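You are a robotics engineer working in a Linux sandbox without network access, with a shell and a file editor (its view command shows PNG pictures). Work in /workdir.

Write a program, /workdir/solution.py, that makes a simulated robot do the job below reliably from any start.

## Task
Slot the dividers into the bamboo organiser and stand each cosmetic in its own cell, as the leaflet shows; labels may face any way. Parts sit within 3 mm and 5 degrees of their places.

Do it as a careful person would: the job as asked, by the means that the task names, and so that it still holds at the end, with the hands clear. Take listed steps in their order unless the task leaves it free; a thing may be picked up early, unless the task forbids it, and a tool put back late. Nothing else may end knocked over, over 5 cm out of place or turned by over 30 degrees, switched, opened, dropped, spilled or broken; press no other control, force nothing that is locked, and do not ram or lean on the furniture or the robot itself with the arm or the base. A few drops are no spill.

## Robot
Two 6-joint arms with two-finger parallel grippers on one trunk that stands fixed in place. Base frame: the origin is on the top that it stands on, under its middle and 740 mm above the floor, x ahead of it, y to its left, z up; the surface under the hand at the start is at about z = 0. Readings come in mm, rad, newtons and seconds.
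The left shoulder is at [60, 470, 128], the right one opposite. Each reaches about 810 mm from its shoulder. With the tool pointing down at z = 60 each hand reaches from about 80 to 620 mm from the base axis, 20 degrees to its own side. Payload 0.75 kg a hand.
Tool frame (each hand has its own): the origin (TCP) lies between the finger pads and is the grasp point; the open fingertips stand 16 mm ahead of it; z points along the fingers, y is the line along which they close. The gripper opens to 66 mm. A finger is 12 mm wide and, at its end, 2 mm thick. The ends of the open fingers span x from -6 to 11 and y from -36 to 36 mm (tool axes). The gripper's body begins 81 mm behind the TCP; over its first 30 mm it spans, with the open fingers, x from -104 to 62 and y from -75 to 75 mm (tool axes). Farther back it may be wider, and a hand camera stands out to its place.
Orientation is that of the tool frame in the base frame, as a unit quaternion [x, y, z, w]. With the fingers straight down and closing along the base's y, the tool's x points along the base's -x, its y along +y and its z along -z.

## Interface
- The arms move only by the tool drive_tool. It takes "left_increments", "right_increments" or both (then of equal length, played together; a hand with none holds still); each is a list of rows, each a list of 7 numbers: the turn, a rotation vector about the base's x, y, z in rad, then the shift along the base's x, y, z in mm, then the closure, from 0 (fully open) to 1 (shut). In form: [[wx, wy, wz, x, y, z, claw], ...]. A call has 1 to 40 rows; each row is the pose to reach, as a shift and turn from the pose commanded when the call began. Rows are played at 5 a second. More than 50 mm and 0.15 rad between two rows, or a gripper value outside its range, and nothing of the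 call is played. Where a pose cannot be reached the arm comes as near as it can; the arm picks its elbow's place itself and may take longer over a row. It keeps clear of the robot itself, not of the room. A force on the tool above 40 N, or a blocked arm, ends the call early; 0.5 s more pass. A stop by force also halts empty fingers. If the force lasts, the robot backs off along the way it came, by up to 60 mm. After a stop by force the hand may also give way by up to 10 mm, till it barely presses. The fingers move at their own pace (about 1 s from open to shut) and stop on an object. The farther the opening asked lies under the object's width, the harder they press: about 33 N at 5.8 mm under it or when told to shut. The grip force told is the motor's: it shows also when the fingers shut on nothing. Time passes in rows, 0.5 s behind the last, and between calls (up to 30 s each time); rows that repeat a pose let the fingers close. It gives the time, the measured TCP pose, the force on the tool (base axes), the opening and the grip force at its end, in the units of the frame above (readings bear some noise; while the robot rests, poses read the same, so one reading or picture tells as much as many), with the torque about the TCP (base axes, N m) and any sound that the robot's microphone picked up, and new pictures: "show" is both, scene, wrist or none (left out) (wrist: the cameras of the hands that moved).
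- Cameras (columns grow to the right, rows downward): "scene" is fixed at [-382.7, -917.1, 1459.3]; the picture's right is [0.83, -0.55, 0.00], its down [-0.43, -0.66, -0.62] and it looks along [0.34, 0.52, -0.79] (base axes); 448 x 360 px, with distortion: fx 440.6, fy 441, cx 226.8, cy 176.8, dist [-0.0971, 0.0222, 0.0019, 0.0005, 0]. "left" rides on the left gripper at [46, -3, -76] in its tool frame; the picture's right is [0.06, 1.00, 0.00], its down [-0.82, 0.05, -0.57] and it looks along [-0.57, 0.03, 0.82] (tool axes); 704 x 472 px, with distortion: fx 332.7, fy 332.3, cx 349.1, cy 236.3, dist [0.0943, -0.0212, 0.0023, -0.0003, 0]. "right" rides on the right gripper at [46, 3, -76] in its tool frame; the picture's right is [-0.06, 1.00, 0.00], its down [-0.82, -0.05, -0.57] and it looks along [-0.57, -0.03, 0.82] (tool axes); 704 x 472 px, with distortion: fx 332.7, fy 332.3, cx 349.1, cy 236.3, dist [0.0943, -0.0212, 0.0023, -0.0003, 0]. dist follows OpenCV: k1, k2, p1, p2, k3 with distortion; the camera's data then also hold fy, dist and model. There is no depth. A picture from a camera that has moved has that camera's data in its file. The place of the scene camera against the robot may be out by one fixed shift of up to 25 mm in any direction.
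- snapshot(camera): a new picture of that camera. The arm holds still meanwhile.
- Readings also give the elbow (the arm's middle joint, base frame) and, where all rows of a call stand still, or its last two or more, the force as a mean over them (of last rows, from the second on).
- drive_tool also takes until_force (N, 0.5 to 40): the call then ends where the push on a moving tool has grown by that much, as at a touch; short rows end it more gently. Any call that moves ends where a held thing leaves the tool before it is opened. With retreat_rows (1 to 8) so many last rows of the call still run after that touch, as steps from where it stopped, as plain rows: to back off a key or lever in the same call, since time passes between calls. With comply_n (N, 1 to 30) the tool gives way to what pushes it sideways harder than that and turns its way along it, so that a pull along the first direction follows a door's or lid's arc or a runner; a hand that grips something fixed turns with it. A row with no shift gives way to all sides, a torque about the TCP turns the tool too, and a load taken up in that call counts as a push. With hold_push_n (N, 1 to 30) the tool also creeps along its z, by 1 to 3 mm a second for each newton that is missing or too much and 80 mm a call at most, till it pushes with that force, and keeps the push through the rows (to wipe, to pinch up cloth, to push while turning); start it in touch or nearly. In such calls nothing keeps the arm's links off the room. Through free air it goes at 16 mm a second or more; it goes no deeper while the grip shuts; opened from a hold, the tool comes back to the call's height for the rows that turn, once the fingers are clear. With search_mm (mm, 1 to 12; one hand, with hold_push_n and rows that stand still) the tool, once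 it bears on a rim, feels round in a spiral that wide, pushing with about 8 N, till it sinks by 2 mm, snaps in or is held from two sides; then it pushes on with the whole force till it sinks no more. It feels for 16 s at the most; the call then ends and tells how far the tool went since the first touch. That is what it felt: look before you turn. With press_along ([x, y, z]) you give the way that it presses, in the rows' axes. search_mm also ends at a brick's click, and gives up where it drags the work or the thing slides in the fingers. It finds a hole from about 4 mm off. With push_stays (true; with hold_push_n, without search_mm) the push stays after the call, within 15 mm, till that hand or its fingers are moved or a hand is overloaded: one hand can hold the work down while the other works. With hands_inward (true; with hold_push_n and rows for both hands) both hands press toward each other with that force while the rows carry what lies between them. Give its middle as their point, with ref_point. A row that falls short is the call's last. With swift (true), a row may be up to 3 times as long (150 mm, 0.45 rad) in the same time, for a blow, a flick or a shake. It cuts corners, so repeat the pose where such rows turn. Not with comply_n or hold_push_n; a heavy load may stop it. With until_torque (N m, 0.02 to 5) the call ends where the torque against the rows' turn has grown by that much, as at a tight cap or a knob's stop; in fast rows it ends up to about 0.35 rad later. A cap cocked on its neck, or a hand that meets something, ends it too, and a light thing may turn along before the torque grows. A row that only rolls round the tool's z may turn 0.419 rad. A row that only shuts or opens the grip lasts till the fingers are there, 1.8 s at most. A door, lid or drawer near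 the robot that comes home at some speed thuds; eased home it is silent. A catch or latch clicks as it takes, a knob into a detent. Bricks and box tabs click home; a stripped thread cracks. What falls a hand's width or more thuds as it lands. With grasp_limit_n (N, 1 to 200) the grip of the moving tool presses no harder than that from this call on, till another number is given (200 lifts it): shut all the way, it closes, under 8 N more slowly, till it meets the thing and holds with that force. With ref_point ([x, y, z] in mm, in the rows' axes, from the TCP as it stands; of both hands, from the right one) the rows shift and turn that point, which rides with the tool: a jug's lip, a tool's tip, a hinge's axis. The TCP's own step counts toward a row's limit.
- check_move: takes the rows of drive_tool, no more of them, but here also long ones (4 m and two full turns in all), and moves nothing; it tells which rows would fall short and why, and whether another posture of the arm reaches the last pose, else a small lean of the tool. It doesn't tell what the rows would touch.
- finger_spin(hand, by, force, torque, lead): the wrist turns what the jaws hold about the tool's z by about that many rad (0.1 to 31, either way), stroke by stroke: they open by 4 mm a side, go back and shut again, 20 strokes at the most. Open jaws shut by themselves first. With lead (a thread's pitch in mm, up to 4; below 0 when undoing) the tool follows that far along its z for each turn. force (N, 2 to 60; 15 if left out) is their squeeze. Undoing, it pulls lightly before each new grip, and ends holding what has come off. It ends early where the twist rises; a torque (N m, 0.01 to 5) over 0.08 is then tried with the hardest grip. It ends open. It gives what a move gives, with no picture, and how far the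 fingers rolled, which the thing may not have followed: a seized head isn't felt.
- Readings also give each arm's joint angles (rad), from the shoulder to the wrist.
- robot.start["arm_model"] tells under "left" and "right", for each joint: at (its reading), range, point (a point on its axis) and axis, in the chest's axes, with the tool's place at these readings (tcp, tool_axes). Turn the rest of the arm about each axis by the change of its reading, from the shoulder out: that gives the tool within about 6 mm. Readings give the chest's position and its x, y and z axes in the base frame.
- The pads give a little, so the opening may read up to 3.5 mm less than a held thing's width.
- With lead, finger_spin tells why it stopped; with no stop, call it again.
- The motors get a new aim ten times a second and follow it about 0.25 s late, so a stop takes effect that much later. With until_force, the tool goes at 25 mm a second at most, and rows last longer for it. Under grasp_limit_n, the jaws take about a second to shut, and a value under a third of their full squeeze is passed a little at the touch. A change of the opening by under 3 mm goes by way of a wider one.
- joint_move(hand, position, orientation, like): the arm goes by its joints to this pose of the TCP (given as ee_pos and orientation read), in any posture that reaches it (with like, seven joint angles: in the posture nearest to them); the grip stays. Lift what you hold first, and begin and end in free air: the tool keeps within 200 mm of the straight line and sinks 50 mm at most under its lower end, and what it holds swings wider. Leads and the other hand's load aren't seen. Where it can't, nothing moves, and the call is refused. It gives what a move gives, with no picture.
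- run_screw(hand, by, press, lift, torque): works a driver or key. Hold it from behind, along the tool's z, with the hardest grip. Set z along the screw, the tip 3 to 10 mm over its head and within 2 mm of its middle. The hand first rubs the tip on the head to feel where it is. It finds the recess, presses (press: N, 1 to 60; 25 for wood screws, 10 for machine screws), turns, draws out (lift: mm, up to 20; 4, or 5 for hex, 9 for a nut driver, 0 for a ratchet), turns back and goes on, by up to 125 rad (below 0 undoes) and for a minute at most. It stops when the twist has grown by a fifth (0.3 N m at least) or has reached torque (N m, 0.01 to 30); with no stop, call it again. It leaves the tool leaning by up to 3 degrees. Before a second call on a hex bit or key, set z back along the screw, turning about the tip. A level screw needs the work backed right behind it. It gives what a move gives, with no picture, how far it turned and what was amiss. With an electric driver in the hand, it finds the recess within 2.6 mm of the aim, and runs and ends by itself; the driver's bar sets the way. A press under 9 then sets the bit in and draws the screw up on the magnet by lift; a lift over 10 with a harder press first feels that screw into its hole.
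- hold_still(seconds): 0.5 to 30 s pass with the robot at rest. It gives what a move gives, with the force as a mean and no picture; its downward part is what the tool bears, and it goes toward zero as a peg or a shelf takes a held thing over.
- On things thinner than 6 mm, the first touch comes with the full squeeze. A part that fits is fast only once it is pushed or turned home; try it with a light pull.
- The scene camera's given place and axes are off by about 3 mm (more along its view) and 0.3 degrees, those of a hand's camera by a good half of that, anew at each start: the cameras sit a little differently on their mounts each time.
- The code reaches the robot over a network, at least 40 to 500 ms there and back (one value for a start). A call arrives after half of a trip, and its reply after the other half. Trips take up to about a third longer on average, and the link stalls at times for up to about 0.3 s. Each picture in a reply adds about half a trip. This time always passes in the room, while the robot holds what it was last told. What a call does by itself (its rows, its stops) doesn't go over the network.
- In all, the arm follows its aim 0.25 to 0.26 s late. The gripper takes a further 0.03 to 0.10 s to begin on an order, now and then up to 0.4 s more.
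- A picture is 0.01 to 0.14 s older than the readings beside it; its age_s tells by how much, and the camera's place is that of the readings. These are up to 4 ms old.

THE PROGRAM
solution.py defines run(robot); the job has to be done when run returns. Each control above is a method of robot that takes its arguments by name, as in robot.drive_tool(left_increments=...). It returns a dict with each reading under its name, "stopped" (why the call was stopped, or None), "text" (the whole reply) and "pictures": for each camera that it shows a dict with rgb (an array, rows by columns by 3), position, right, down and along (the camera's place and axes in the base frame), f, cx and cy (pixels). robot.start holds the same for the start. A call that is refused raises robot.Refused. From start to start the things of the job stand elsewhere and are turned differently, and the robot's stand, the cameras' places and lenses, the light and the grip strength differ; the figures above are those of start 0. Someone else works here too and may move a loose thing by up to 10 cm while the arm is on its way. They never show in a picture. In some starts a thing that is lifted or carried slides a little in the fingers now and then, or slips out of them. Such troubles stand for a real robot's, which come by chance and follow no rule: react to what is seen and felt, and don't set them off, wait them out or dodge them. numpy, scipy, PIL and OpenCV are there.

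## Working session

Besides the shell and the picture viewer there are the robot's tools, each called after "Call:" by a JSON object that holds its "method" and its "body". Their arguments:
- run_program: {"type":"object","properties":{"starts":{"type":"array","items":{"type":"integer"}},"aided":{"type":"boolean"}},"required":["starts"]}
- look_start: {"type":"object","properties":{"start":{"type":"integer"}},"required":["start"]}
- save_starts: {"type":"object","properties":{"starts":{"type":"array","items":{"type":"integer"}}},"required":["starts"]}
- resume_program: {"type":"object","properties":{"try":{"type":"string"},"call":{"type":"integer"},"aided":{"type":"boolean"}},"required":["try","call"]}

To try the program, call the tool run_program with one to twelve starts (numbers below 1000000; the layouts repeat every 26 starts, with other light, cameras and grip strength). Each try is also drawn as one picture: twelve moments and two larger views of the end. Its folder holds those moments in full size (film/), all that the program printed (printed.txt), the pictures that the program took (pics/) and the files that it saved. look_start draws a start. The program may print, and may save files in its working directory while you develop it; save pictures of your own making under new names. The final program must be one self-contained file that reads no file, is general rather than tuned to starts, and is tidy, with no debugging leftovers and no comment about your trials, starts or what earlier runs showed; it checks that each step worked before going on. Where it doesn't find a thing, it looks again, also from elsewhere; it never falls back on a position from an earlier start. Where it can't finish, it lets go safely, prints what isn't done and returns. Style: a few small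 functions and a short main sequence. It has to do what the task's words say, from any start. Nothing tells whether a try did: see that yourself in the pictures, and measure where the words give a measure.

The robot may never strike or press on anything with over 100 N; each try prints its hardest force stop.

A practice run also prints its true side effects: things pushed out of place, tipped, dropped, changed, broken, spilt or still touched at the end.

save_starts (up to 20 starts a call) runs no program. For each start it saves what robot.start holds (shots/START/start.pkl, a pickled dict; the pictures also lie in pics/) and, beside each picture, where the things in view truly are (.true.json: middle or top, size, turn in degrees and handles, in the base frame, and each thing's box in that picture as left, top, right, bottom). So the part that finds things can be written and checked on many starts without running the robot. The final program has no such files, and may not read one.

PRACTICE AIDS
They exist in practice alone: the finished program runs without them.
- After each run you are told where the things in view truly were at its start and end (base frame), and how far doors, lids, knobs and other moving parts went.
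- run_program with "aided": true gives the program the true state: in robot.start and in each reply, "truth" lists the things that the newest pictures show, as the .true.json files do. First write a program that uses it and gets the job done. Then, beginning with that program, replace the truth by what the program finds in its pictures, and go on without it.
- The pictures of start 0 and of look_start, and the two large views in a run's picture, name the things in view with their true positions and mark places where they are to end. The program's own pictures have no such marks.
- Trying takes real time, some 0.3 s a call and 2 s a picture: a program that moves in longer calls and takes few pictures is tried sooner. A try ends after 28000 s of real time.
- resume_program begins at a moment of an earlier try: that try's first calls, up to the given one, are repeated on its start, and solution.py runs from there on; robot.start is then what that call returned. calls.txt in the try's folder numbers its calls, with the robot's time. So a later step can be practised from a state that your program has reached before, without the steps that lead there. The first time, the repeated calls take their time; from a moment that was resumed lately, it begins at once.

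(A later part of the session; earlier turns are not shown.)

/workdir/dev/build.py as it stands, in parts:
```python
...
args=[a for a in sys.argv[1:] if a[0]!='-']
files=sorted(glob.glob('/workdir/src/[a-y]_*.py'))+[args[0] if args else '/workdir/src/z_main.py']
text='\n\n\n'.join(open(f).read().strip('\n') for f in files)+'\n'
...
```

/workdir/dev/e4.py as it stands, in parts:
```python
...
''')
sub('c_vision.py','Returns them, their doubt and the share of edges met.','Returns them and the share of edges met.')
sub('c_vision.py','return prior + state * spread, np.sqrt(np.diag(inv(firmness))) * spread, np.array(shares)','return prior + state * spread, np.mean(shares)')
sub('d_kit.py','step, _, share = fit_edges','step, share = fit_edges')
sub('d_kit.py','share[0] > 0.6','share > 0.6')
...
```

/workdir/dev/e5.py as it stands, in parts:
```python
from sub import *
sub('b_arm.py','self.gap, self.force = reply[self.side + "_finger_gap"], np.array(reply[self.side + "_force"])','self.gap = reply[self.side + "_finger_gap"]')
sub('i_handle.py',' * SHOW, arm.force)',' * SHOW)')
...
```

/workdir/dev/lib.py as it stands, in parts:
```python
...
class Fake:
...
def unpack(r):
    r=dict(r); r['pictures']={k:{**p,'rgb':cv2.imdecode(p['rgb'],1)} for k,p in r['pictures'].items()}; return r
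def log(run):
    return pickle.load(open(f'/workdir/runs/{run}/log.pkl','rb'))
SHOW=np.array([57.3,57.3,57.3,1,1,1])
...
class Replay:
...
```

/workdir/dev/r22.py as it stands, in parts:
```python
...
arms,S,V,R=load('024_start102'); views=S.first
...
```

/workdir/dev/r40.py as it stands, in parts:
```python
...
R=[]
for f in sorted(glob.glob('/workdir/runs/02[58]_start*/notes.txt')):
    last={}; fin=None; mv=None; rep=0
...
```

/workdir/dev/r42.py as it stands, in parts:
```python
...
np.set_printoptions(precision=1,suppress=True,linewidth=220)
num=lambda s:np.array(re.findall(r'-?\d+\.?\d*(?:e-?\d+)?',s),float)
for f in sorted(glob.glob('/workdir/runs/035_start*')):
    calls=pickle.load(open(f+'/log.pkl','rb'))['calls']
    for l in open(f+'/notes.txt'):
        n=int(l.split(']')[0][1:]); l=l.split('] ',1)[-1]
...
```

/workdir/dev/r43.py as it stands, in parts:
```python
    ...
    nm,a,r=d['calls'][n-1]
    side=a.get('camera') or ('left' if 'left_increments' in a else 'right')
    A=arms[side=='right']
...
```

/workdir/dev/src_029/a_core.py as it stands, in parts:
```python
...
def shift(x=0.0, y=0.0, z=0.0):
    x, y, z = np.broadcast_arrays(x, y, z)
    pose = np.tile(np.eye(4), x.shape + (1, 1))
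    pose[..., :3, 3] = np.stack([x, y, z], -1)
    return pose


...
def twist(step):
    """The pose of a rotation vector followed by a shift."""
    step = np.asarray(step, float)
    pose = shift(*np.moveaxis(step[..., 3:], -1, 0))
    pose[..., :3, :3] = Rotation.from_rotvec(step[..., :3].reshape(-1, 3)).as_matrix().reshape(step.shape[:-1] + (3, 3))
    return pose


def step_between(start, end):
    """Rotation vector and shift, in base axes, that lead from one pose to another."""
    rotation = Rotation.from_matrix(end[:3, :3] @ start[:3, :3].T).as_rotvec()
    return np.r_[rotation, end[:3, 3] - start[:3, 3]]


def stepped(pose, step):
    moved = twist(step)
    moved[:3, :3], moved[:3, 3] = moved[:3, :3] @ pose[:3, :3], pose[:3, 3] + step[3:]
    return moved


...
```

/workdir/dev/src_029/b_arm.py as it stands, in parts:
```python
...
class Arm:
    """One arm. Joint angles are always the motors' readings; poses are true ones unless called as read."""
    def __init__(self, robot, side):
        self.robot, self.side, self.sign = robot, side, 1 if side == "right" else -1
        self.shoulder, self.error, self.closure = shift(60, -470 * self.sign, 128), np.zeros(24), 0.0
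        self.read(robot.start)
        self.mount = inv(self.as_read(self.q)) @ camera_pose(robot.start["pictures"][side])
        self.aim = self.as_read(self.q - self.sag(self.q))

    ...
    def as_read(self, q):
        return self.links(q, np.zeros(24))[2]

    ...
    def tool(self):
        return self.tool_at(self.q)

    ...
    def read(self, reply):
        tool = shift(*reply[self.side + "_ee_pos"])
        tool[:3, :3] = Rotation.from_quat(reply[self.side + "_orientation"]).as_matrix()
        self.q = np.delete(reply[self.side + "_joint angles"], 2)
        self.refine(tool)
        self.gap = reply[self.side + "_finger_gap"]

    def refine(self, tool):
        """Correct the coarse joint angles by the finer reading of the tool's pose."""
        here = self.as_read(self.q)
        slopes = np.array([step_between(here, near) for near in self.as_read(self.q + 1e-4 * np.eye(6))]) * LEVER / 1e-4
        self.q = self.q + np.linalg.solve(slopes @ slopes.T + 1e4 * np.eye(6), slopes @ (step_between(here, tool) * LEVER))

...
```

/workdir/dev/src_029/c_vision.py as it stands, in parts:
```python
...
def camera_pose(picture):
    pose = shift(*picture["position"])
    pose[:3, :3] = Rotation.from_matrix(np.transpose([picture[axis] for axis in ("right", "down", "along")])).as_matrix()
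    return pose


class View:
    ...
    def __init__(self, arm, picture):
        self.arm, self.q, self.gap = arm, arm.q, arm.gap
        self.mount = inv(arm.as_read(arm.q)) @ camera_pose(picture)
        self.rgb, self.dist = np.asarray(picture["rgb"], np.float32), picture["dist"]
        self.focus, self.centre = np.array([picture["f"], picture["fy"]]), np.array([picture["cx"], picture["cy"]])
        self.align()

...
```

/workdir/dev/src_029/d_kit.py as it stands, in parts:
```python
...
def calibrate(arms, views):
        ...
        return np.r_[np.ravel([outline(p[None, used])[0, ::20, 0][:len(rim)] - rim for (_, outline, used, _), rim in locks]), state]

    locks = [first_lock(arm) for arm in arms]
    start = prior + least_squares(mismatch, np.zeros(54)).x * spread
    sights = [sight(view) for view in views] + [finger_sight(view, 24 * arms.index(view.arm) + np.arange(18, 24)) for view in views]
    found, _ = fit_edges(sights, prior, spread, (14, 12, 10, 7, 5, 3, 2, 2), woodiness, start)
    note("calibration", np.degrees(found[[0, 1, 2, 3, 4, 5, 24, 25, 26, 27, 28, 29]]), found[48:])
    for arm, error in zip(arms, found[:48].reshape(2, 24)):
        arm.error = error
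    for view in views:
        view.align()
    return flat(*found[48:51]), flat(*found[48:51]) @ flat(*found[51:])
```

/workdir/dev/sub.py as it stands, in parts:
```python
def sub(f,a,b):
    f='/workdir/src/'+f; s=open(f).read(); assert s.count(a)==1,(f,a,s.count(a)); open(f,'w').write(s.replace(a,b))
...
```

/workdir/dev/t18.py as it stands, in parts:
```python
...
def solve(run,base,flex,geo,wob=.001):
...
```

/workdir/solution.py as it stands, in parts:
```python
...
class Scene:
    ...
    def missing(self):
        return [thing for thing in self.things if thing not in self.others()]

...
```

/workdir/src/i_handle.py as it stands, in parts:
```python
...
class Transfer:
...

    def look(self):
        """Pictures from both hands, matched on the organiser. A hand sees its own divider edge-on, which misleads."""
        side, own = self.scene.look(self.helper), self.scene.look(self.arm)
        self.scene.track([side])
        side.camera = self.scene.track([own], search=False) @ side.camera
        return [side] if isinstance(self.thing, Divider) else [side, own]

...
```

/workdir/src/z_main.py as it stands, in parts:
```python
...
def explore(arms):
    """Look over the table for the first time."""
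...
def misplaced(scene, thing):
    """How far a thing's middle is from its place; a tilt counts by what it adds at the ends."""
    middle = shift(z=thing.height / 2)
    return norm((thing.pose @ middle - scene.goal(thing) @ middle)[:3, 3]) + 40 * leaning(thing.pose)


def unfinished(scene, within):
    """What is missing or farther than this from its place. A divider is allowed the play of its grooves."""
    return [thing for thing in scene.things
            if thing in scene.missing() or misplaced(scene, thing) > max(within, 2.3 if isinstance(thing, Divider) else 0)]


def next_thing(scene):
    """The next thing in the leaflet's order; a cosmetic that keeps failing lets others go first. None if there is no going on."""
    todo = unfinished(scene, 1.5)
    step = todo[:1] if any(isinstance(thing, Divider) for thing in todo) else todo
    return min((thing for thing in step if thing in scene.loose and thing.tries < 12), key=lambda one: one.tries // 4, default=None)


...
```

```bash
cd /workdir/dev && export OMP_NUM_THREADS=1 OPENBLAS_NUM_THREADS=1 && cat > r44.py <<'E'
from lib import *
np.set_printoptions(precision=2)
def pose(r,s):
    T=shift(*r[s+'_ee_pos']); T[:3,:3]=Rotation.from_quat(r[s+'_orientation']).as_matrix(); return T
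for run in ('035_start241','035_start242','035_start243','035_start244'):
    d=log(run); F=Fake(unpack(d['start'])); arms=[Arm(F,s) for s in('left','right')]
    for A in arms:
        s=A.side; M=[]; R1=[]; C=[]; last=None; Q=[]; P=[]
        for nm,a,r in d['calls']:
            if nm=='snapshot':
                if a['camera']==s and last is not None:
                    M.append(step_between(A.mount,inv(last)@camera_pose(r['pictures'][s]))*SHOW); P.append(step_between(last@A.mount,camera_pose(r['pictures'][s]))*SHOW)
            elif s+'_increments' in a:
                last=pose(r,s); A.read(r); R1.append(step_between(last,A.as_read(A.q))*SHOW); C.append(step_between(last,A.as_read(np.delete(r[s+'_joint angles'],2)))*SHOW)
        st=step_between(A.mount,inv(pose(F.start,s))@camera_pose(F.start['pictures'][s]))*SHOW
        print(run,s,'\n  mount in tool frame: median',np.median(M,0),'sd',np.std(M,0),' start',st,'\n  in base frame',np.median(P,0),np.std(P,0),'\n  refined-read',np.mean(R1,0),np.std(R1,0),'\n  coarse-read',np.mean(C,0),np.std(C,0))
p=d['start']['pictures']['left']; print({k:v for k,v in p.items() if k!='rgb'})
E
python r44.py
```

```text
035_start241 left 
  mount in tool frame: median [ 0.05 -0.05  0.02 -0.2   0.65  0.02] sd [0.09 0.1  0.07 0.51 0.48 0.35]  start [-0.02  0.01  0.   -0.05 -0.06 -0.06] 
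  in base frame [-0.03  0.04 -0.02  0.43 -0.03 -0.01] [0.12 0.06 0.08 0.56 0.7  0.33] 
  refined-read [-0.    0.01 -0.01  0.01  0.01  0.  ] [0.02 0.02 0.01 0.03 0.04 0.03] 
  coarse-read [ 0.    0.01 -0.05 -0.03  0.01  0.02] [0.07 0.07 0.07 0.3  0.26 0.34]
035_start241 right 
  mount in tool frame: median [-0.02 -0.08 -0.02 -0.21 -0.12 -0.41] sd [0.14 0.14 0.08 0.41 0.38 0.85]  start [ 0.02  0.02  0.01 -0.03  0.07 -0.08] 
  in base frame [ 0.07  0.04  0.04 -0.38 -0.08  0.3 ] [0.16 0.14 0.07 0.5  0.28 0.86] 
  refined-read [ 0.   -0.    0.01  0.01 -0.01  0.  ] [0.02 0.02 0.01 0.03 0.05 0.03] 
  coarse-read [-0.01 -0.02  0.04  0.02  0.   -0.  ] [0.08 0.07 0.07 0.33 0.26 0.37]
035_start242 left 
  mount in tool frame: median [-0.07  0.05  0.08  0.28  0.45 -0.13] sd [0.11 0.17 0.07 0.51 0.43 0.49]  start [ 0.   -0.02 -0.02  0.07 -0.02  0.04] 
  in base frame [-0.02 -0.13 -0.08  0.39  0.18  0.16] [0.13 0.11 0.07 0.51 0.5  0.48] 
  refined-read [-0.    0.01 -0.01  0.01  0.01  0.01] [0.02 0.02 0.01 0.03 0.05 0.03] 
  coarse-read [ 0.    0.01 -0.05 -0.05 -0.01  0.03] [0.08 0.06 0.07 0.32 0.25 0.35]
035_start242 right 
  mount in tool frame: median [-0.05  0.12  0.04 -0.18  0.27  0.12] sd [0.11 0.15 0.07 0.33 0.24 0.58]  start [-0.01 -0.01 -0.01  0.03 -0.06  0.03] 
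  in base frame [-0.01 -0.04 -0.04 -0.26 -0.13 -0.15] [0.16 0.12 0.06 0.29 0.31 0.6 ] 
  refined-read [ 0.   -0.    0.01  0.01 -0.01 -0.  ] [0.02 0.02 0.01 0.03 0.05 0.03] 
  coarse-read [-0.01 -0.01  0.04 -0.02 -0.   -0.03] [0.08 0.07 0.07 0.31 0.24 0.33]
035_start243 left 
  mount in tool frame: median [-0.04 -0.15  0.03  0.23  0.13 -0.1 ] sd [0.1  0.14 0.05 0.62 0.55 0.52]  start [ 0.03  0.01  0.01 -0.    0.08  0.02] 
  in base frame [-0.11 -0.03 -0.04  0.44  0.18  0.12] [0.12 0.14 0.06 0.47 0.39 0.52] 
  refined-read [ 0.    0.   -0.01  0.01  0.    0.01] [0.02 0.02 0.01 0.04 0.05 0.03] 
  coarse-read [ 0.    0.   -0.05 -0.03 -0.03  0.05] [0.08 0.07 0.06 0.28 0.28 0.38]
035_start243 right 
  mount in tool frame: median [-0.04 -0.07  0.09  0.08  0.12 -0.13] sd [0.08 0.12 0.06 0.4  0.58 0.74]  start [-0.    0.01 -0.02 -0.02 -0.03 -0.01] 
  in base frame [ 0.02  0.02 -0.11 -0.15 -0.26  0.07] [0.13 0.08 0.05 0.28 0.58 0.73] 
  refined-read [-0.    0.01  0.01  0.01 -0.    0.01] [0.03 0.02 0.02 0.04 0.05 0.04] 
  coarse-read [-0.02  0.01  0.05 -0.03 -0.04  0.  ] [0.07 0.06 0.07 0.28 0.26 0.38]
035_start244 left 
  mount in tool frame: median [ 0.    0.07  0.08 -0.6  -1.14 -0.42] sd [0.08 0.1  0.06 0.82 0.52 0.36]  start [ 0.01  0.02  0.02 -0.05  0.04 -0.01] 
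  in base frame [ 0.01 -0.07 -0.08 -0.52  1.22  0.35] [0.1  0.06 0.06 0.6  0.75 0.34] 
  refined-read [-0.   -0.   -0.01  0.01  0.01 -0.01] [0.02 0.02 0.01 0.03 0.04 0.03] 
  coarse-read [-0.   -0.01 -0.04  0.03 -0.01 -0.02] [0.08 0.07 0.06 0.27 0.25 0.3 ]
035_start244 right 
  mount in tool frame: median [ 0.    0.01 -0.02  0.38 -0.11 -0.14] sd [0.12 0.17 0.09 0.45 0.36 0.77]  start [-0.03 -0.    0.01  0.07 -0.1   0.04] 
  in base frame [ 0.11 -0.06  0.03  0.05 -0.36  0.07] [0.14 0.08 0.11 0.62 0.38 0.68] 
  refined-read [-0.  0.  0.  0. -0.  0.] [0.02 0.02 0.02 0.03 0.05 0.03] 
  coarse-read [-0.02 -0.    0.04 -0.05  0.01 -0.04] [0.07 0.07 0.07 0.3  0.25 0.36]
{'position': array([242.6, 202.6, 370. ]), 'right': array([-0.06,  1.  ,  0.02]), 'down': array([0.82, 0.04, 0.57]), 'along': array([ 0.56,  0.05, -0.82]), 'f': 332.7, 'cx': 349.1, 'cy': 236.3, 'fy': 332.3, 'dist': array([ 0.09, -0.02,  0.  , -0.  ,  0.  ]), 'model': 'radial', 'age_s': 0.03}
```

```bash
cd /workdir/dev && export OMP_NUM_THREADS=1 OPENBLAS_NUM_THREADS=1 && cat > r45.py <<'E'
from lib import *
np.set_printoptions(precision=2)
def pose(r,s):
    T=shift(*r[s+'_ee_pos']); T[:3,:3]=Rotation.from_quat(r[s+'_orientation']).as_matrix(); return T
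for run in ('035_start241','035_start244'):
    d=log(run); F=Fake(unpack(d['start'])); arms=[Arm(F,s) for s in('left','right')]
    for A in arms:
        s=A.side; last=None; pic=None; X=[]; rows=[]
        for n,(nm,a,r) in enumerate(d['calls'],1):
            if nm=='snapshot':
                if a['camera']==s and last is not None:
                    pic=camera_pose(r['pictures'][s])@inv(A.mount); A.read(lr); q0=A.q.copy(); A.refine(pic); A.refine(pic); rows.append((q0,A.q-q0,q0-prev,step_between(last,pic)))
            elif s+'_increments' in a:
                if last is not None: A.read(lr); prev=A.q.copy()
                else: prev=A.q.copy()
                last=pose(r,s); lr=r; pic=None
            elif pic is not None and s+'_ee_pos' in r:
                X.append(np.r_[step_between(last,pic)[3:],step_between(last,pose(r,s))[3:]]); pic=None
        X=np.array(X); print(run,s,len(X))
        if len(X): print('  picture-reply sd',X[:,:3].std(0),' later reading-reply sd',X[:,3:].std(0),'later-picture',(X[:,3:]-X[:,:3]).std(0)); print(X[:5])
        q,dq,way,st=map(np.array,zip(*rows)); print('  joint diff mrad mean',1e3*dq.mean(0),'sd',1e3*dq.std(0))
        B=np.c_[np.ones(len(q)),q,np.sin(q),np.cos(q)]; print('  after a smooth fit',(st[:,3:]-B@np.linalg.lstsq(B,st[:,3:],rcond=None)[0]).std(0),'before',st[:,3:].std(0))
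        print('  corr with direction',[round(float(np.corrcoef(np.sign(way[:,k]),dq[:,k])[0,1]),2) for k in range(6)])
E
python r45.py
```

```text
035_start241 left 22
  picture-reply sd [0.33 0.23 0.51]  later reading-reply sd [0.33 0.14 0.45] later-picture [0.34 0.23 0.18]
[[-0.67 -0.84  0.25 -0.1   0.1   0.1 ]
 [ 0.87  0.16 -0.32 -0.1   0.    0.1 ]
 [ 0.43 -0.25  0.46 -0.5  -0.1   0.8 ]
 [ 0.23 -0.19  0.49 -0.7   0.    0.8 ]
 [ 0.59 -0.02  0.09  0.   -0.1   0.3 ]]
  joint diff mrad mean [-0.47  0.75 -1.63  0.63 -0.02 -0.81] sd [1.83 2.24 2.42 0.71 1.61 2.12]
  after a smooth fit [0.18 0.26 0.33] before [0.56 0.64 0.4 ]
  corr with direction [-0.43, 0.37, 0.37, -0.17, 0.38, -0.38]
035_start241 right 35
  picture-reply sd [0.73 0.22 0.99]  later reading-reply sd [0.77 0.26 0.87] later-picture [0.24 0.19 0.22]
[[ 0.01 -0.05  0.31 -0.1   0.    0.3 ]
 [-0.25 -0.21  1.68  0.   -0.2   1.4 ]
 [-0.74 -0.21  2.06 -0.7  -0.2   1.7 ]
 [-1.08  0.01  2.57 -1.2  -0.1   2.2 ]
 [-1.17 -0.08  2.79 -1.3   0.    2.4 ]]
  joint diff mrad mean [ 0.91 -1.82 -0.24  0.28  0.57  0.2 ] sd [1.12 2.12 1.14 2.   1.22 0.96]
  after a smooth fit [0.49 0.22 0.67] before [0.58 0.3  0.99]
  corr with direction [0.21, 0.14, -0.3, 0.15, 0.23, 0.14]
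035_start244 left 25
  picture-reply sd [0.59 0.6  0.54]  later reading-reply sd [0.38 0.3  0.55] later-picture [0.3  0.63 0.28]
[[ 0.88  1.26  0.41  0.4  -0.2   0.2 ]
 [-0.91 -0.14  0.19 -0.2   0.1  -0.1 ]
 [-1.47  0.25 -0.14 -0.8   0.4  -0.5 ]
 [-1.81  1.02 -0.14 -1.1   0.6  -0.5 ]
 [-0.75  0.38  0.4  -0.1   0.1   0.  ]]
  joint diff mrad mean [ 0.34 -3.55  3.23 -0.97  0.37 -0.71] sd [2.63 1.84 2.8  0.82 1.83 2.04]
  after a smooth fit [0.2  0.3  0.32] before [0.64 0.79 0.37]
  corr with direction [0.38, -0.15, -0.44, -0.16, -0.23, 0.04]
035_start244 right 64
  picture-reply sd [0.65 0.25 0.76]  later reading-reply sd [0.63 0.22 0.62] later-picture [0.14 0.15 0.23]
[[ 0.18 -0.24 -0.33 -0.1   0.    0.3 ]
 [ 0.15  0.1   1.21 -0.1   0.4   1.9 ]
 [ 0.15 -0.08  1.52  0.    0.5   1.9 ]
 [ 0.45 -0.28  1.72  0.1   0.3   2.2 ]
 [ 0.45 -0.35  1.94 -0.1   0.1   2.8 ]]
  joint diff mrad mean [ 0.62 -1.65  0.75 -0.9  -0.84 -0.04] sd [1.57 2.38 1.06 1.11 1.69 1.87]
  after a smooth fit [0.47 0.25 0.58] before [0.67 0.38 0.8 ]
  corr with direction [0.33, 0.33, 0.19, -0.04, -0.22, 0.16]
```

```bash
cd /workdir/dev && export OMP_NUM_THREADS=1 OPENBLAS_NUM_THREADS=1 && cat > r46.py <<'E'
from lib import *
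np.set_printoptions(precision=2)
def pose(r,s):
    T=shift(*r[s+'_ee_pos']); T[:3,:3]=Rotation.from_quat(r[s+'_orientation']).as_matrix(); return T
for run in ('035_start241','035_start242','035_start243','035_start244','028_start209','028_start216'):
    d=log(run); F=Fake(unpack(d['start'])); arms=[Arm(F,s) for s in('left','right')]
    for A in arms:
        s=A.side; T=[];C=[];own=[]; last=pose(F.start,s); mine=False
        for n,(nm,a,r) in enumerate(d['calls'],1):
            if nm=='snapshot':
                if a['camera']==s: T.append(last); C.append(camera_pose(r['pictures'][s])); own.append(mine)
            else: last=pose(r,s); mine=s+'_increments' in a
        own=np.array(own)
        def res(p): return np.array([step_between(stepped(t@A.mount@twist(p[:6]),p[6:]),c) for t,c in zip(T,C)])*SHOW
        p=least_squares(lambda p:np.r_[(res(p)*[4,4,4,1,1,1]).ravel(),p*[50,50,50,.1,.1,.1]*2 if False else p*np.tile([50,50,50,.1,.1,.1],2)],np.zeros(12),loss='soft_l1',f_scale=.3).x
        print(run,s,'base offset',p[6:]*SHOW,'mount',p[:6]*SHOW,'\n    before',np.sqrt((res(0*p)**2).mean(0)),'after, own move last',np.sqrt((res(p)[own]**2).mean(0)),'other',np.sqrt((res(p)[~own]**2).mean(0)),'max',np.abs(res(p))[:,3:].max(0))
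E
python r46.py
```

```text
035_start241 left base offset [ 0.01  0.06  0.03  0.24 -0.74 -0.51] mount [-0.04 -0.04  0.02  0.91  0.18 -0.42] 
    before [0.07 0.07 0.04 0.73 0.74 0.2 ] after, own move last [0.07 0.05 0.05 0.18 0.2  0.16] other [0.04 0.03 0.04 0.14 0.15 0.19] max [0.46 0.78 0.39]
035_start241 right base offset [ 0.02  0.06 -0.02 -0.23  0.05 -0.49] mount [-0.05  0.03 -0.04 -0.2   0.62 -0.43] 
    before [0.07 0.07 0.06 0.43 0.25 0.3 ] after, own move last [0.07 0.05 0.05 0.16 0.19 0.27] other [0.05 0.05 0.05 0.17 0.19 0.12] max [0.35 0.66 1.33]
035_start242 left base offset [-0.06 -0.08  0.    0.62 -0.24 -0.45] mount [ 0.12  0.01  0.11  0.26 -0.21 -0.74] 
    before [0.11 0.13 0.09 0.7  0.47 0.22] after, own move last [0.07 0.04 0.06 0.19 0.19 0.17] other [0.05 0.05 0.05 0.14 0.19 0.15] max [0.44 0.42 0.39]
035_start242 right base offset [-0.05 -0.05 -0.02 -0.19 -0.2  -0.3 ] mount [ 0.12  0.01  0.02  0.28  0.12 -0.04] 
    before [0.13 0.12 0.06 0.36 0.35 0.26] after, own move last [0.11 0.08 0.05 0.22 0.21 0.17] other [0.04 0.05 0.04 0.12 0.12 0.15] max [0.55 0.67 0.43]
035_start243 left base offset [-0.07  0.07 -0.11  0.66  0.21 -0.17] mount [-0.09  0.11 -0.01 -0.29 -0.32 -0.42] 
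    before [0.12 0.12 0.06 0.68 0.48 0.24] after, own move last [0.08 0.09 0.06 0.2  0.22 0.21] other [0.03 0.03 0.03 0.11 0.1  0.21] max [0.69 0.73 0.81]
035_start243 right base offset [-0.05  0.07 -0.11 -0.06 -0.33 -0.18] mount [-0.05  0.04 -0.01  0.23  0.13 -0.14] 
    before [0.08 0.09 0.09 0.26 0.35 0.2 ] after, own move last [0.07 0.07 0.05 0.17 0.18 0.22] other [0.04 0.05 0.03 0.14 0.15 0.15] max [0.55 0.51 0.88]
035_start244 left base offset [ 0.01 -0.06  0.06 -0.22  0.82 -0.54] mount [ 0.04 -0.06  0.12 -0.87  0.8  -0.52] 
    before [0.09 0.09 0.09 0.69 1.28 0.37] after, own move last [0.09 0.06 0.05 0.18 0.21 0.17] other [0.05 0.05 0.05 0.18 0.15 0.17] max [0.6  0.84 0.5 ]
035_start244 right base offset [ 0.03 -0.05  0.04  0.27 -0.02 -0.26] mount [ 0.1  -0.08 -0.03 -0.13 -0.25 -0.11] 
    before [0.11 0.09 0.06 0.34 0.3  0.41] after, own move last [0.06 0.08 0.06 0.26 0.19 0.22] other [0.05 0.05 0.04 0.14 0.12 0.16] max [0.6  0.64 0.74]
028_start209 left base offset [ 0.03 -0.02 -0.04  0.55  0.37 -0.52] mount [ 0.08  0.   -0.   -0.15 -0.17 -0.89] 
    before [0.14 0.08 0.06 0.65 0.78 0.26] after, own move last [0.12 0.07 0.05 0.2  0.3  0.24] other [0.04 0.04 0.04 0.14 0.16 0.18] max [0.74 0.83 1.18]
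028_start209 right base offset [ 0.03 -0.03 -0.03  0.01 -0.22 -0.39] mount [ 0.13 -0.01 -0.09  0.02  0.41 -0.66] 
    before [0.13 0.1  0.06 0.25 0.38 0.39] after, own move last [0.07 0.08 0.05 0.16 0.17 0.18] other [0.04 0.04 0.05 0.13 0.17 0.14] max [0.32 0.42 0.38]
028_start216 left base offset [-0.05 -0.   -0.01  0.9  -0.18 -0.36] mount [-0.02  0.05  0.05  0.21 -0.55 -1.17] 
    before [0.08 0.08 0.06 1.08 0.9  0.44] after, own move last [0.06 0.05 0.05 0.19 0.14 0.35] other [0.04 0.05 0.06 0.15 0.13 0.16] max [0.48 0.31 2.03]
028_start216 right base offset [-0.05  0.   -0.01 -0.22 -0.27 -0.39] mount [ 0.08  0.    0.02  0.3   0.27 -0.34] 
    before [0.1  0.08 0.07 0.42 0.37 0.16] after, own move last [0.06 0.05 0.05 0.16 0.17 0.16] other [0.05 0.05 0.08 0.16 0.15 0.15] max [0.47 0.47 0.38]
```

```bash
cd /workdir/dev && export OMP_NUM_THREADS=1 OPENBLAS_NUM_THREADS=1 && cat > r47.py <<'E'
from lib import *
import re
np.set_printoptions(precision=2)
num=lambda s:np.array(re.findall(r'-?\d+\.?\d*(?:e-?\d+)?',s),float)
def pose(r,s):
    T=shift(*r[s+'_ee_pos']); T[:3,:3]=Rotation.from_quat(r[s+'_orientation']).as_matrix(); return T
out={'035':[],'old':[]}; RES=[]
for f in sorted(glob.glob('/workdir/runs/035_start*')+glob.glob('/workdir/runs/02[58]_start*')):
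    run=f.split('/')[-1]; d=log(run); F=Fake(unpack(d['start'])); arms={s:Arm(F,s) for s in('left','right')}; skew={}
    for s,A in arms.items():
        P=[(pose(d['calls'][n-1][2],s),camera_pose(r['pictures'][s])@inv(A.mount)) for n,(nm,a,r) in enumerate(d['calls']) if nm=='snapshot' and a['camera']==s and s+'_increments' in d['calls'][n-1][1]]
        X=np.array([np.c_[np.eye(3),t[:3,:3]] for t,c in P]); Y=np.array([(c-t)[:3,3] for t,c in P]); k=7 if s=='left' else 9
        x,y=X[:k].reshape(-1,6),Y[:k].ravel(); skew[s]=np.linalg.solve(x.T@x+.05*np.eye(6),x.T@y); RES.append(np.r_[np.sqrt((Y[k:]**2).mean(0)),np.sqrt(((Y-X@skew[s])[k:]**2).mean(0))])
    cur={}
    for l in open(f+'/notes.txt'):
        if not l.startswith('['): continue
        n=int(l.split(']')[0][1:]); l=l.split('] ',1)[-1]
        if l.startswith('settled'):
            s='left' if 'left_increments' in d['calls'][n-1][1] else 'right'; cur={'d':np.c_[np.eye(3),pose(d['calls'][n-1][2],s)[:3,:3]]@skew[s]}
        for k in 'settled','low','centred':
            if l.startswith(k): cur[k]=num(l.split(']')[0])[3:]
        if l.startswith('PLACED') and 'divider' not in l and 'settled' in cur:
            p=num(l[l.index('['):])[3:]
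            if 'low' in cur: out['035'].append([cur['d'],cur['settled'],cur['low'],cur['centred'],p])
            elif run[:3]!='035' and norm(p)<4 and abs(p[2])<.1: out['old'].append([cur['d'],cur['settled'],p])
            cur={}
rms=lambda v:np.sqrt((v**2).mean(0))[:2]
print('mismatch before/after, fitted on the first survey',np.mean(RES,0))
d,s,lo,c,p=np.moveaxis(out['035'],1,0)
print('035: skew',rms(d),'low',rms(lo),'low-skew',rms(lo-d),'centred',rms(c),'P',rms(p),'P-skew',rms(p-d),'P-skew-centred',rms(p-d-c))
q=np.hypot(*(p-d)[:,:2].T); print([(t,round(float((q>t).mean()),2)) for t in (1,1.25,1.5,2)])
d,s,p=np.moveaxis(out['old'],1,0); print('old:',len(d),'skew',rms(d),'P',rms(p),'P-skew',rms(p-d),'P-skew-settled',rms(p-d-s))
for v in p,p-d:
    q=np.hypot(*v[:,:2].T); print([(t,round(float((q>t).mean()),2)) for t in (1,1.25,1.5,2)])
E
python r47.py
```

```text
mismatch before/after, fitted on the first survey [0.55 0.61 0.28 0.24 0.26 0.22]
035: skew [0.51 0.92] low [0.82 1.2 ] low-skew [0.65 0.87] centred [0.43 0.4 ] P [0.93 0.9 ] P-skew [0.85 0.72] P-skew-centred [0.85 0.64]
[(1, 0.48), (1.25, 0.29), (1.5, 0.16), (2, 0.1)]
old: 202 skew [0.63 0.66] P [0.85 0.96] P-skew [0.71 0.89] P-skew-settled [0.61 0.76]
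[(1, 0.51), (1.25, 0.35), (1.5, 0.23), (2, 0.11)]
[(1, 0.43), (1.25, 0.27), (1.5, 0.17), (2, 0.05)]
```

```bash
cd /workdir && export OMP_NUM_THREADS=1 OPENBLAS_NUM_THREADS=1 && cp -r src dev/src_035 && cp dev/src_029/i_handle.py src/i_handle.py && python - <<'E'
import sys; sys.path.insert(0,'dev')
from sub import sub
sub('z_main.py','''    """What is missing or farther than this from its place. A divider is allowed the play of its grooves."""
    return [thing for thing in scene.things
            if thing in scene.missing() or misplaced(scene, thing) > max(within, 2.3 if isinstance(thing, Divider) else 0)]
''','''    """What is missing or out of place. More is allowed to a divider, which has play, and to a thing that is hard to get right."""
    def allowed(thing):
        return max(within, 2.3) if isinstance(thing, Divider) or thing.tries > 3 else within

    return [thing for thing in scene.things if thing in scene.missing() or misplaced(scene, thing) > allowed(thing)]
''')
sub('b_arm.py','''        self.shoulder, self.error, self.closure = shift(60, -470 * self.sign, 128), np.zeros(24), 0.0
''','''        self.shoulder, self.error, self.skew, self.closure = shift(60, -470 * self.sign, 128), np.zeros(24), np.zeros(6), 0.0
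''')
sub('b_arm.py','''        tool = shift(*reply[self.side + "_ee_pos"])
        tool[:3, :3] = Rotation.from_quat(reply[self.side + "_orientation"]).as_matrix()
        self.q = np.delete(reply[self.side + "_joint angles"], 2)
        self.refine(tool)
''','''        self.reading = shift(*reply[self.side + "_ee_pos"])
        self.reading[:3, :3] = Rotation.from_quat(reply[self.side + "_orientation"]).as_matrix()
        self.q = np.delete(reply[self.side + "_joint angles"], 2)
        self.refine(shift(*self.skew[:3]) @ self.reading @ shift(*self.skew[3:]))
''')
sub('b_arm.py','''    def look(self):
        picture =''','''    def reconcile(self, views):
        """Find the small shifts, in the base's axes and in the tool's, that make the tool's readings agree with the camera's."""
        terms = np.vstack([np.c_[np.eye(3), view.reading[:3, :3]] for view in views])
        misses = np.ravel([(self.as_read(view.q) @ view.mount @ inv(self.mount) - view.reading)[:3, 3] for view in views])
        self.skew = np.linalg.solve(terms.T @ terms + 0.05 * np.eye(6), terms.T @ misses)

    def look(self):
        picture =''')
sub('c_vision.py','self.arm, self.q, self.gap = arm, arm.q, arm.gap','self.arm, self.q, self.gap, self.reading = arm, arm.q, arm.gap, arm.reading')
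sub('d_kit.py','''        arm.error = error
''','''        arm.error = error
        arm.reconcile([view for view in views if view.arm is arm])
''')
E
diff -r src dev/src_029; python dev/build.py --final && cd dev && cat > r48.py <<'E'
from lib import *
import importlib.util
spec=importlib.util.spec_from_file_location('sol','/workdir/solution.py'); S=importlib.util.module_from_spec(spec); spec.loader.exec_module(S)
R=Replay('035_start244'); arms=[S.Arm(R,s) for s in('left','right')]; scene=S.explore(arms)
print([a.skew for a in arms],[t.name for t in scene.missing()],len(S.unfinished(scene,1.5)),S.next_thing(scene).name)
A=arms[0]
for a,b in (776,778),(785,787),(402,None):
    if b:
        A.read(R.calls[a-1][2]); t=A.tool; A.refine(S.camera_pose(R.calls[b-1][2]['pictures']['left'])@inv(A.mount)); print(step_between(t,A.tool)*SHOW)
E
python r48.py; awk 'length>140' ../solution.py | wc -l
```

```text
diff -r src/b_arm.py dev/src_029/b_arm.py
18c18
<         self.shoulder, self.error, self.skew, self.closure = shift(60, -470 * self.sign, 128), np.zeros(24), np.zeros(6), 0.0
---
>         self.shoulder, self.error, self.closure = shift(60, -470 * self.sign, 128), np.zeros(24), 0.0
65,66c65,66
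<         self.reading = shift(*reply[self.side + "_ee_pos"])
<         self.reading[:3, :3] = Rotation.from_quat(reply[self.side + "_orientation"]).as_matrix()
---
>         tool = shift(*reply[self.side + "_ee_pos"])
>         tool[:3, :3] = Rotation.from_quat(reply[self.side + "_orientation"]).as_matrix()
68c68
<         self.refine(shift(*self.skew[:3]) @ self.reading @ shift(*self.skew[3:]))
---
>         self.refine(tool)
76,81d75
< 
<     def reconcile(self, views):
<         """Find the small shifts, in the base's axes and in the tool's, that make the tool's readings agree with the camera's."""
<         terms = np.vstack([np.c_[np.eye(3), view.reading[:3, :3]] for view in views])
<         misses = np.ravel([(self.as_read(view.q) @ view.mount @ inv(self.mount) - view.reading)[:3, 3] for view in views])
<         self.skew = np.linalg.solve(terms.T @ terms + 0.05 * np.eye(6), terms.T @ misses)
diff -r src/c_vision.py dev/src_029/c_vision.py
18c18
<         self.arm, self.q, self.gap, self.reading = arm, arm.q, arm.gap, arm.reading
---
>         self.arm, self.q, self.gap = arm, arm.q, arm.gap
diff -r src/d_kit.py dev/src_029/d_kit.py
68d67
<         arm.reconcile([view for view in views if view.arm is arm])
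diff -r src/z_main.py dev/src_029/z_main.py
63,67c63
<     """What is missing or out of place. More is allowed to a divider, which has play, and to a thing that is hard to get right."""
<     def allowed(thing):
<         return max(within, 2.3) if isinstance(thing, Divider) or thing.tries > 3 else within
< 
<     return [thing for thing in scene.things if thing in scene.missing() or misplaced(scene, thing) > allowed(thing)]
---
>     return [thing for thing in scene.things if thing in scene.missing() or misplaced(scene, thing) > within]
72c68
<     todo = unfinished(scene, 1.5)
---
>     todo = unfinished(scene, 2.0)
107c103
<         if not (looked and unfinished(scene, 1.8) and next_thing(scene)):
---
>         if not (looked and unfinished(scene, 2.3) and next_thing(scene)):
1603 lines
[array([-0.19,  0.85, -0.33, -0.45, -0.84, -0.59]), array([ 0.24,  0.  , -0.48,  0.35, -0.19, -0.16])] [] 16 long divider
[-0.02 -0.07 -0.06 -0.01  0.32  0.27]
[-0.04 -0.06 -0.01  0.23  0.31  0.32]
0
```

```bash
cd /workdir; wc -l solution.py; cp solution.py dev/solution_036.py; cp -r src dev/src_036; ls; cat dev/chk.py; cat dev/r38.py
```

```text
1603 solution.py
dev
pics
runs
shots
solution.py
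src
start0
v
"""reads 'name numbers...' lines: true end positions; prints the worst offset from the cell centres"""
import sys,numpy as np,ends
for l in sys.stdin:
    n,_,v=l.strip().partition(' ')
    if v:
        ends.ENDS[n]=v; o,c,y=ends.true_offsets(n); d=np.hypot(*o.T); print(n,'worst %.1f (#%d) rms %.1f'%(d.max(),d.argmax(),np.sqrt((d**2).mean())),'mean',np.round(o.mean(0),1),'centre',np.round(c),'yaw %.1f'%np.degrees(y))
from lib import *
import ends
E={}
for r in ('026','029','033'):
    for l in open(f'ends{r}.txt'): E[l.split()[0]]=(r,l.split(' ',1)[1])
for n in sys.argv[1:]:
    arms,S,V=load2(E[n][0]+'_start'+n)
    views=[S.study(v) for v in list(V.values())[-16:]]
    for _ in range(2): S.track(views)
    for t in S.things: t.pose=S.goal(t)
    S.loose=S.things[5:]; S.fixtures+=S.things[:5]
    for _ in range(2):
        S.track(views)
        for t in S.loose: S.follow(t,views,.5)
    m=np.array([(inv(S.goal(t))@t.pose)[:2,3] for t in S.loose])
    dv=np.array([(inv(S.goal(t))@S.confirm(t,views)[1])[1,3] for t in S.things[:5]])
    ends.ENDS[n]=E[n][1]; o,c,y=ends.true_offsets(n,np.arctan2(S.tray[1,0],S.tray[0,0]))
    print(n,'measured worst %.1f'%np.hypot(*m.T).max(),'mean',m.mean(0),'true worst %.1f'%np.hypot(*o.T).max(),'mean',o.mean(0),'resid sd',(m-o).std(0),'dividers',dv,'yaw %.2f'%np.degrees(y),flush=True)
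    print('  m',m.T[0],'\n   ',m.T[1],'\n  o',o.T[0],'\n   ',o.T[1])
    pickle.dump((m,o,dv),open('/workdir/v/mo%s.pkl'%n,'wb'))
```

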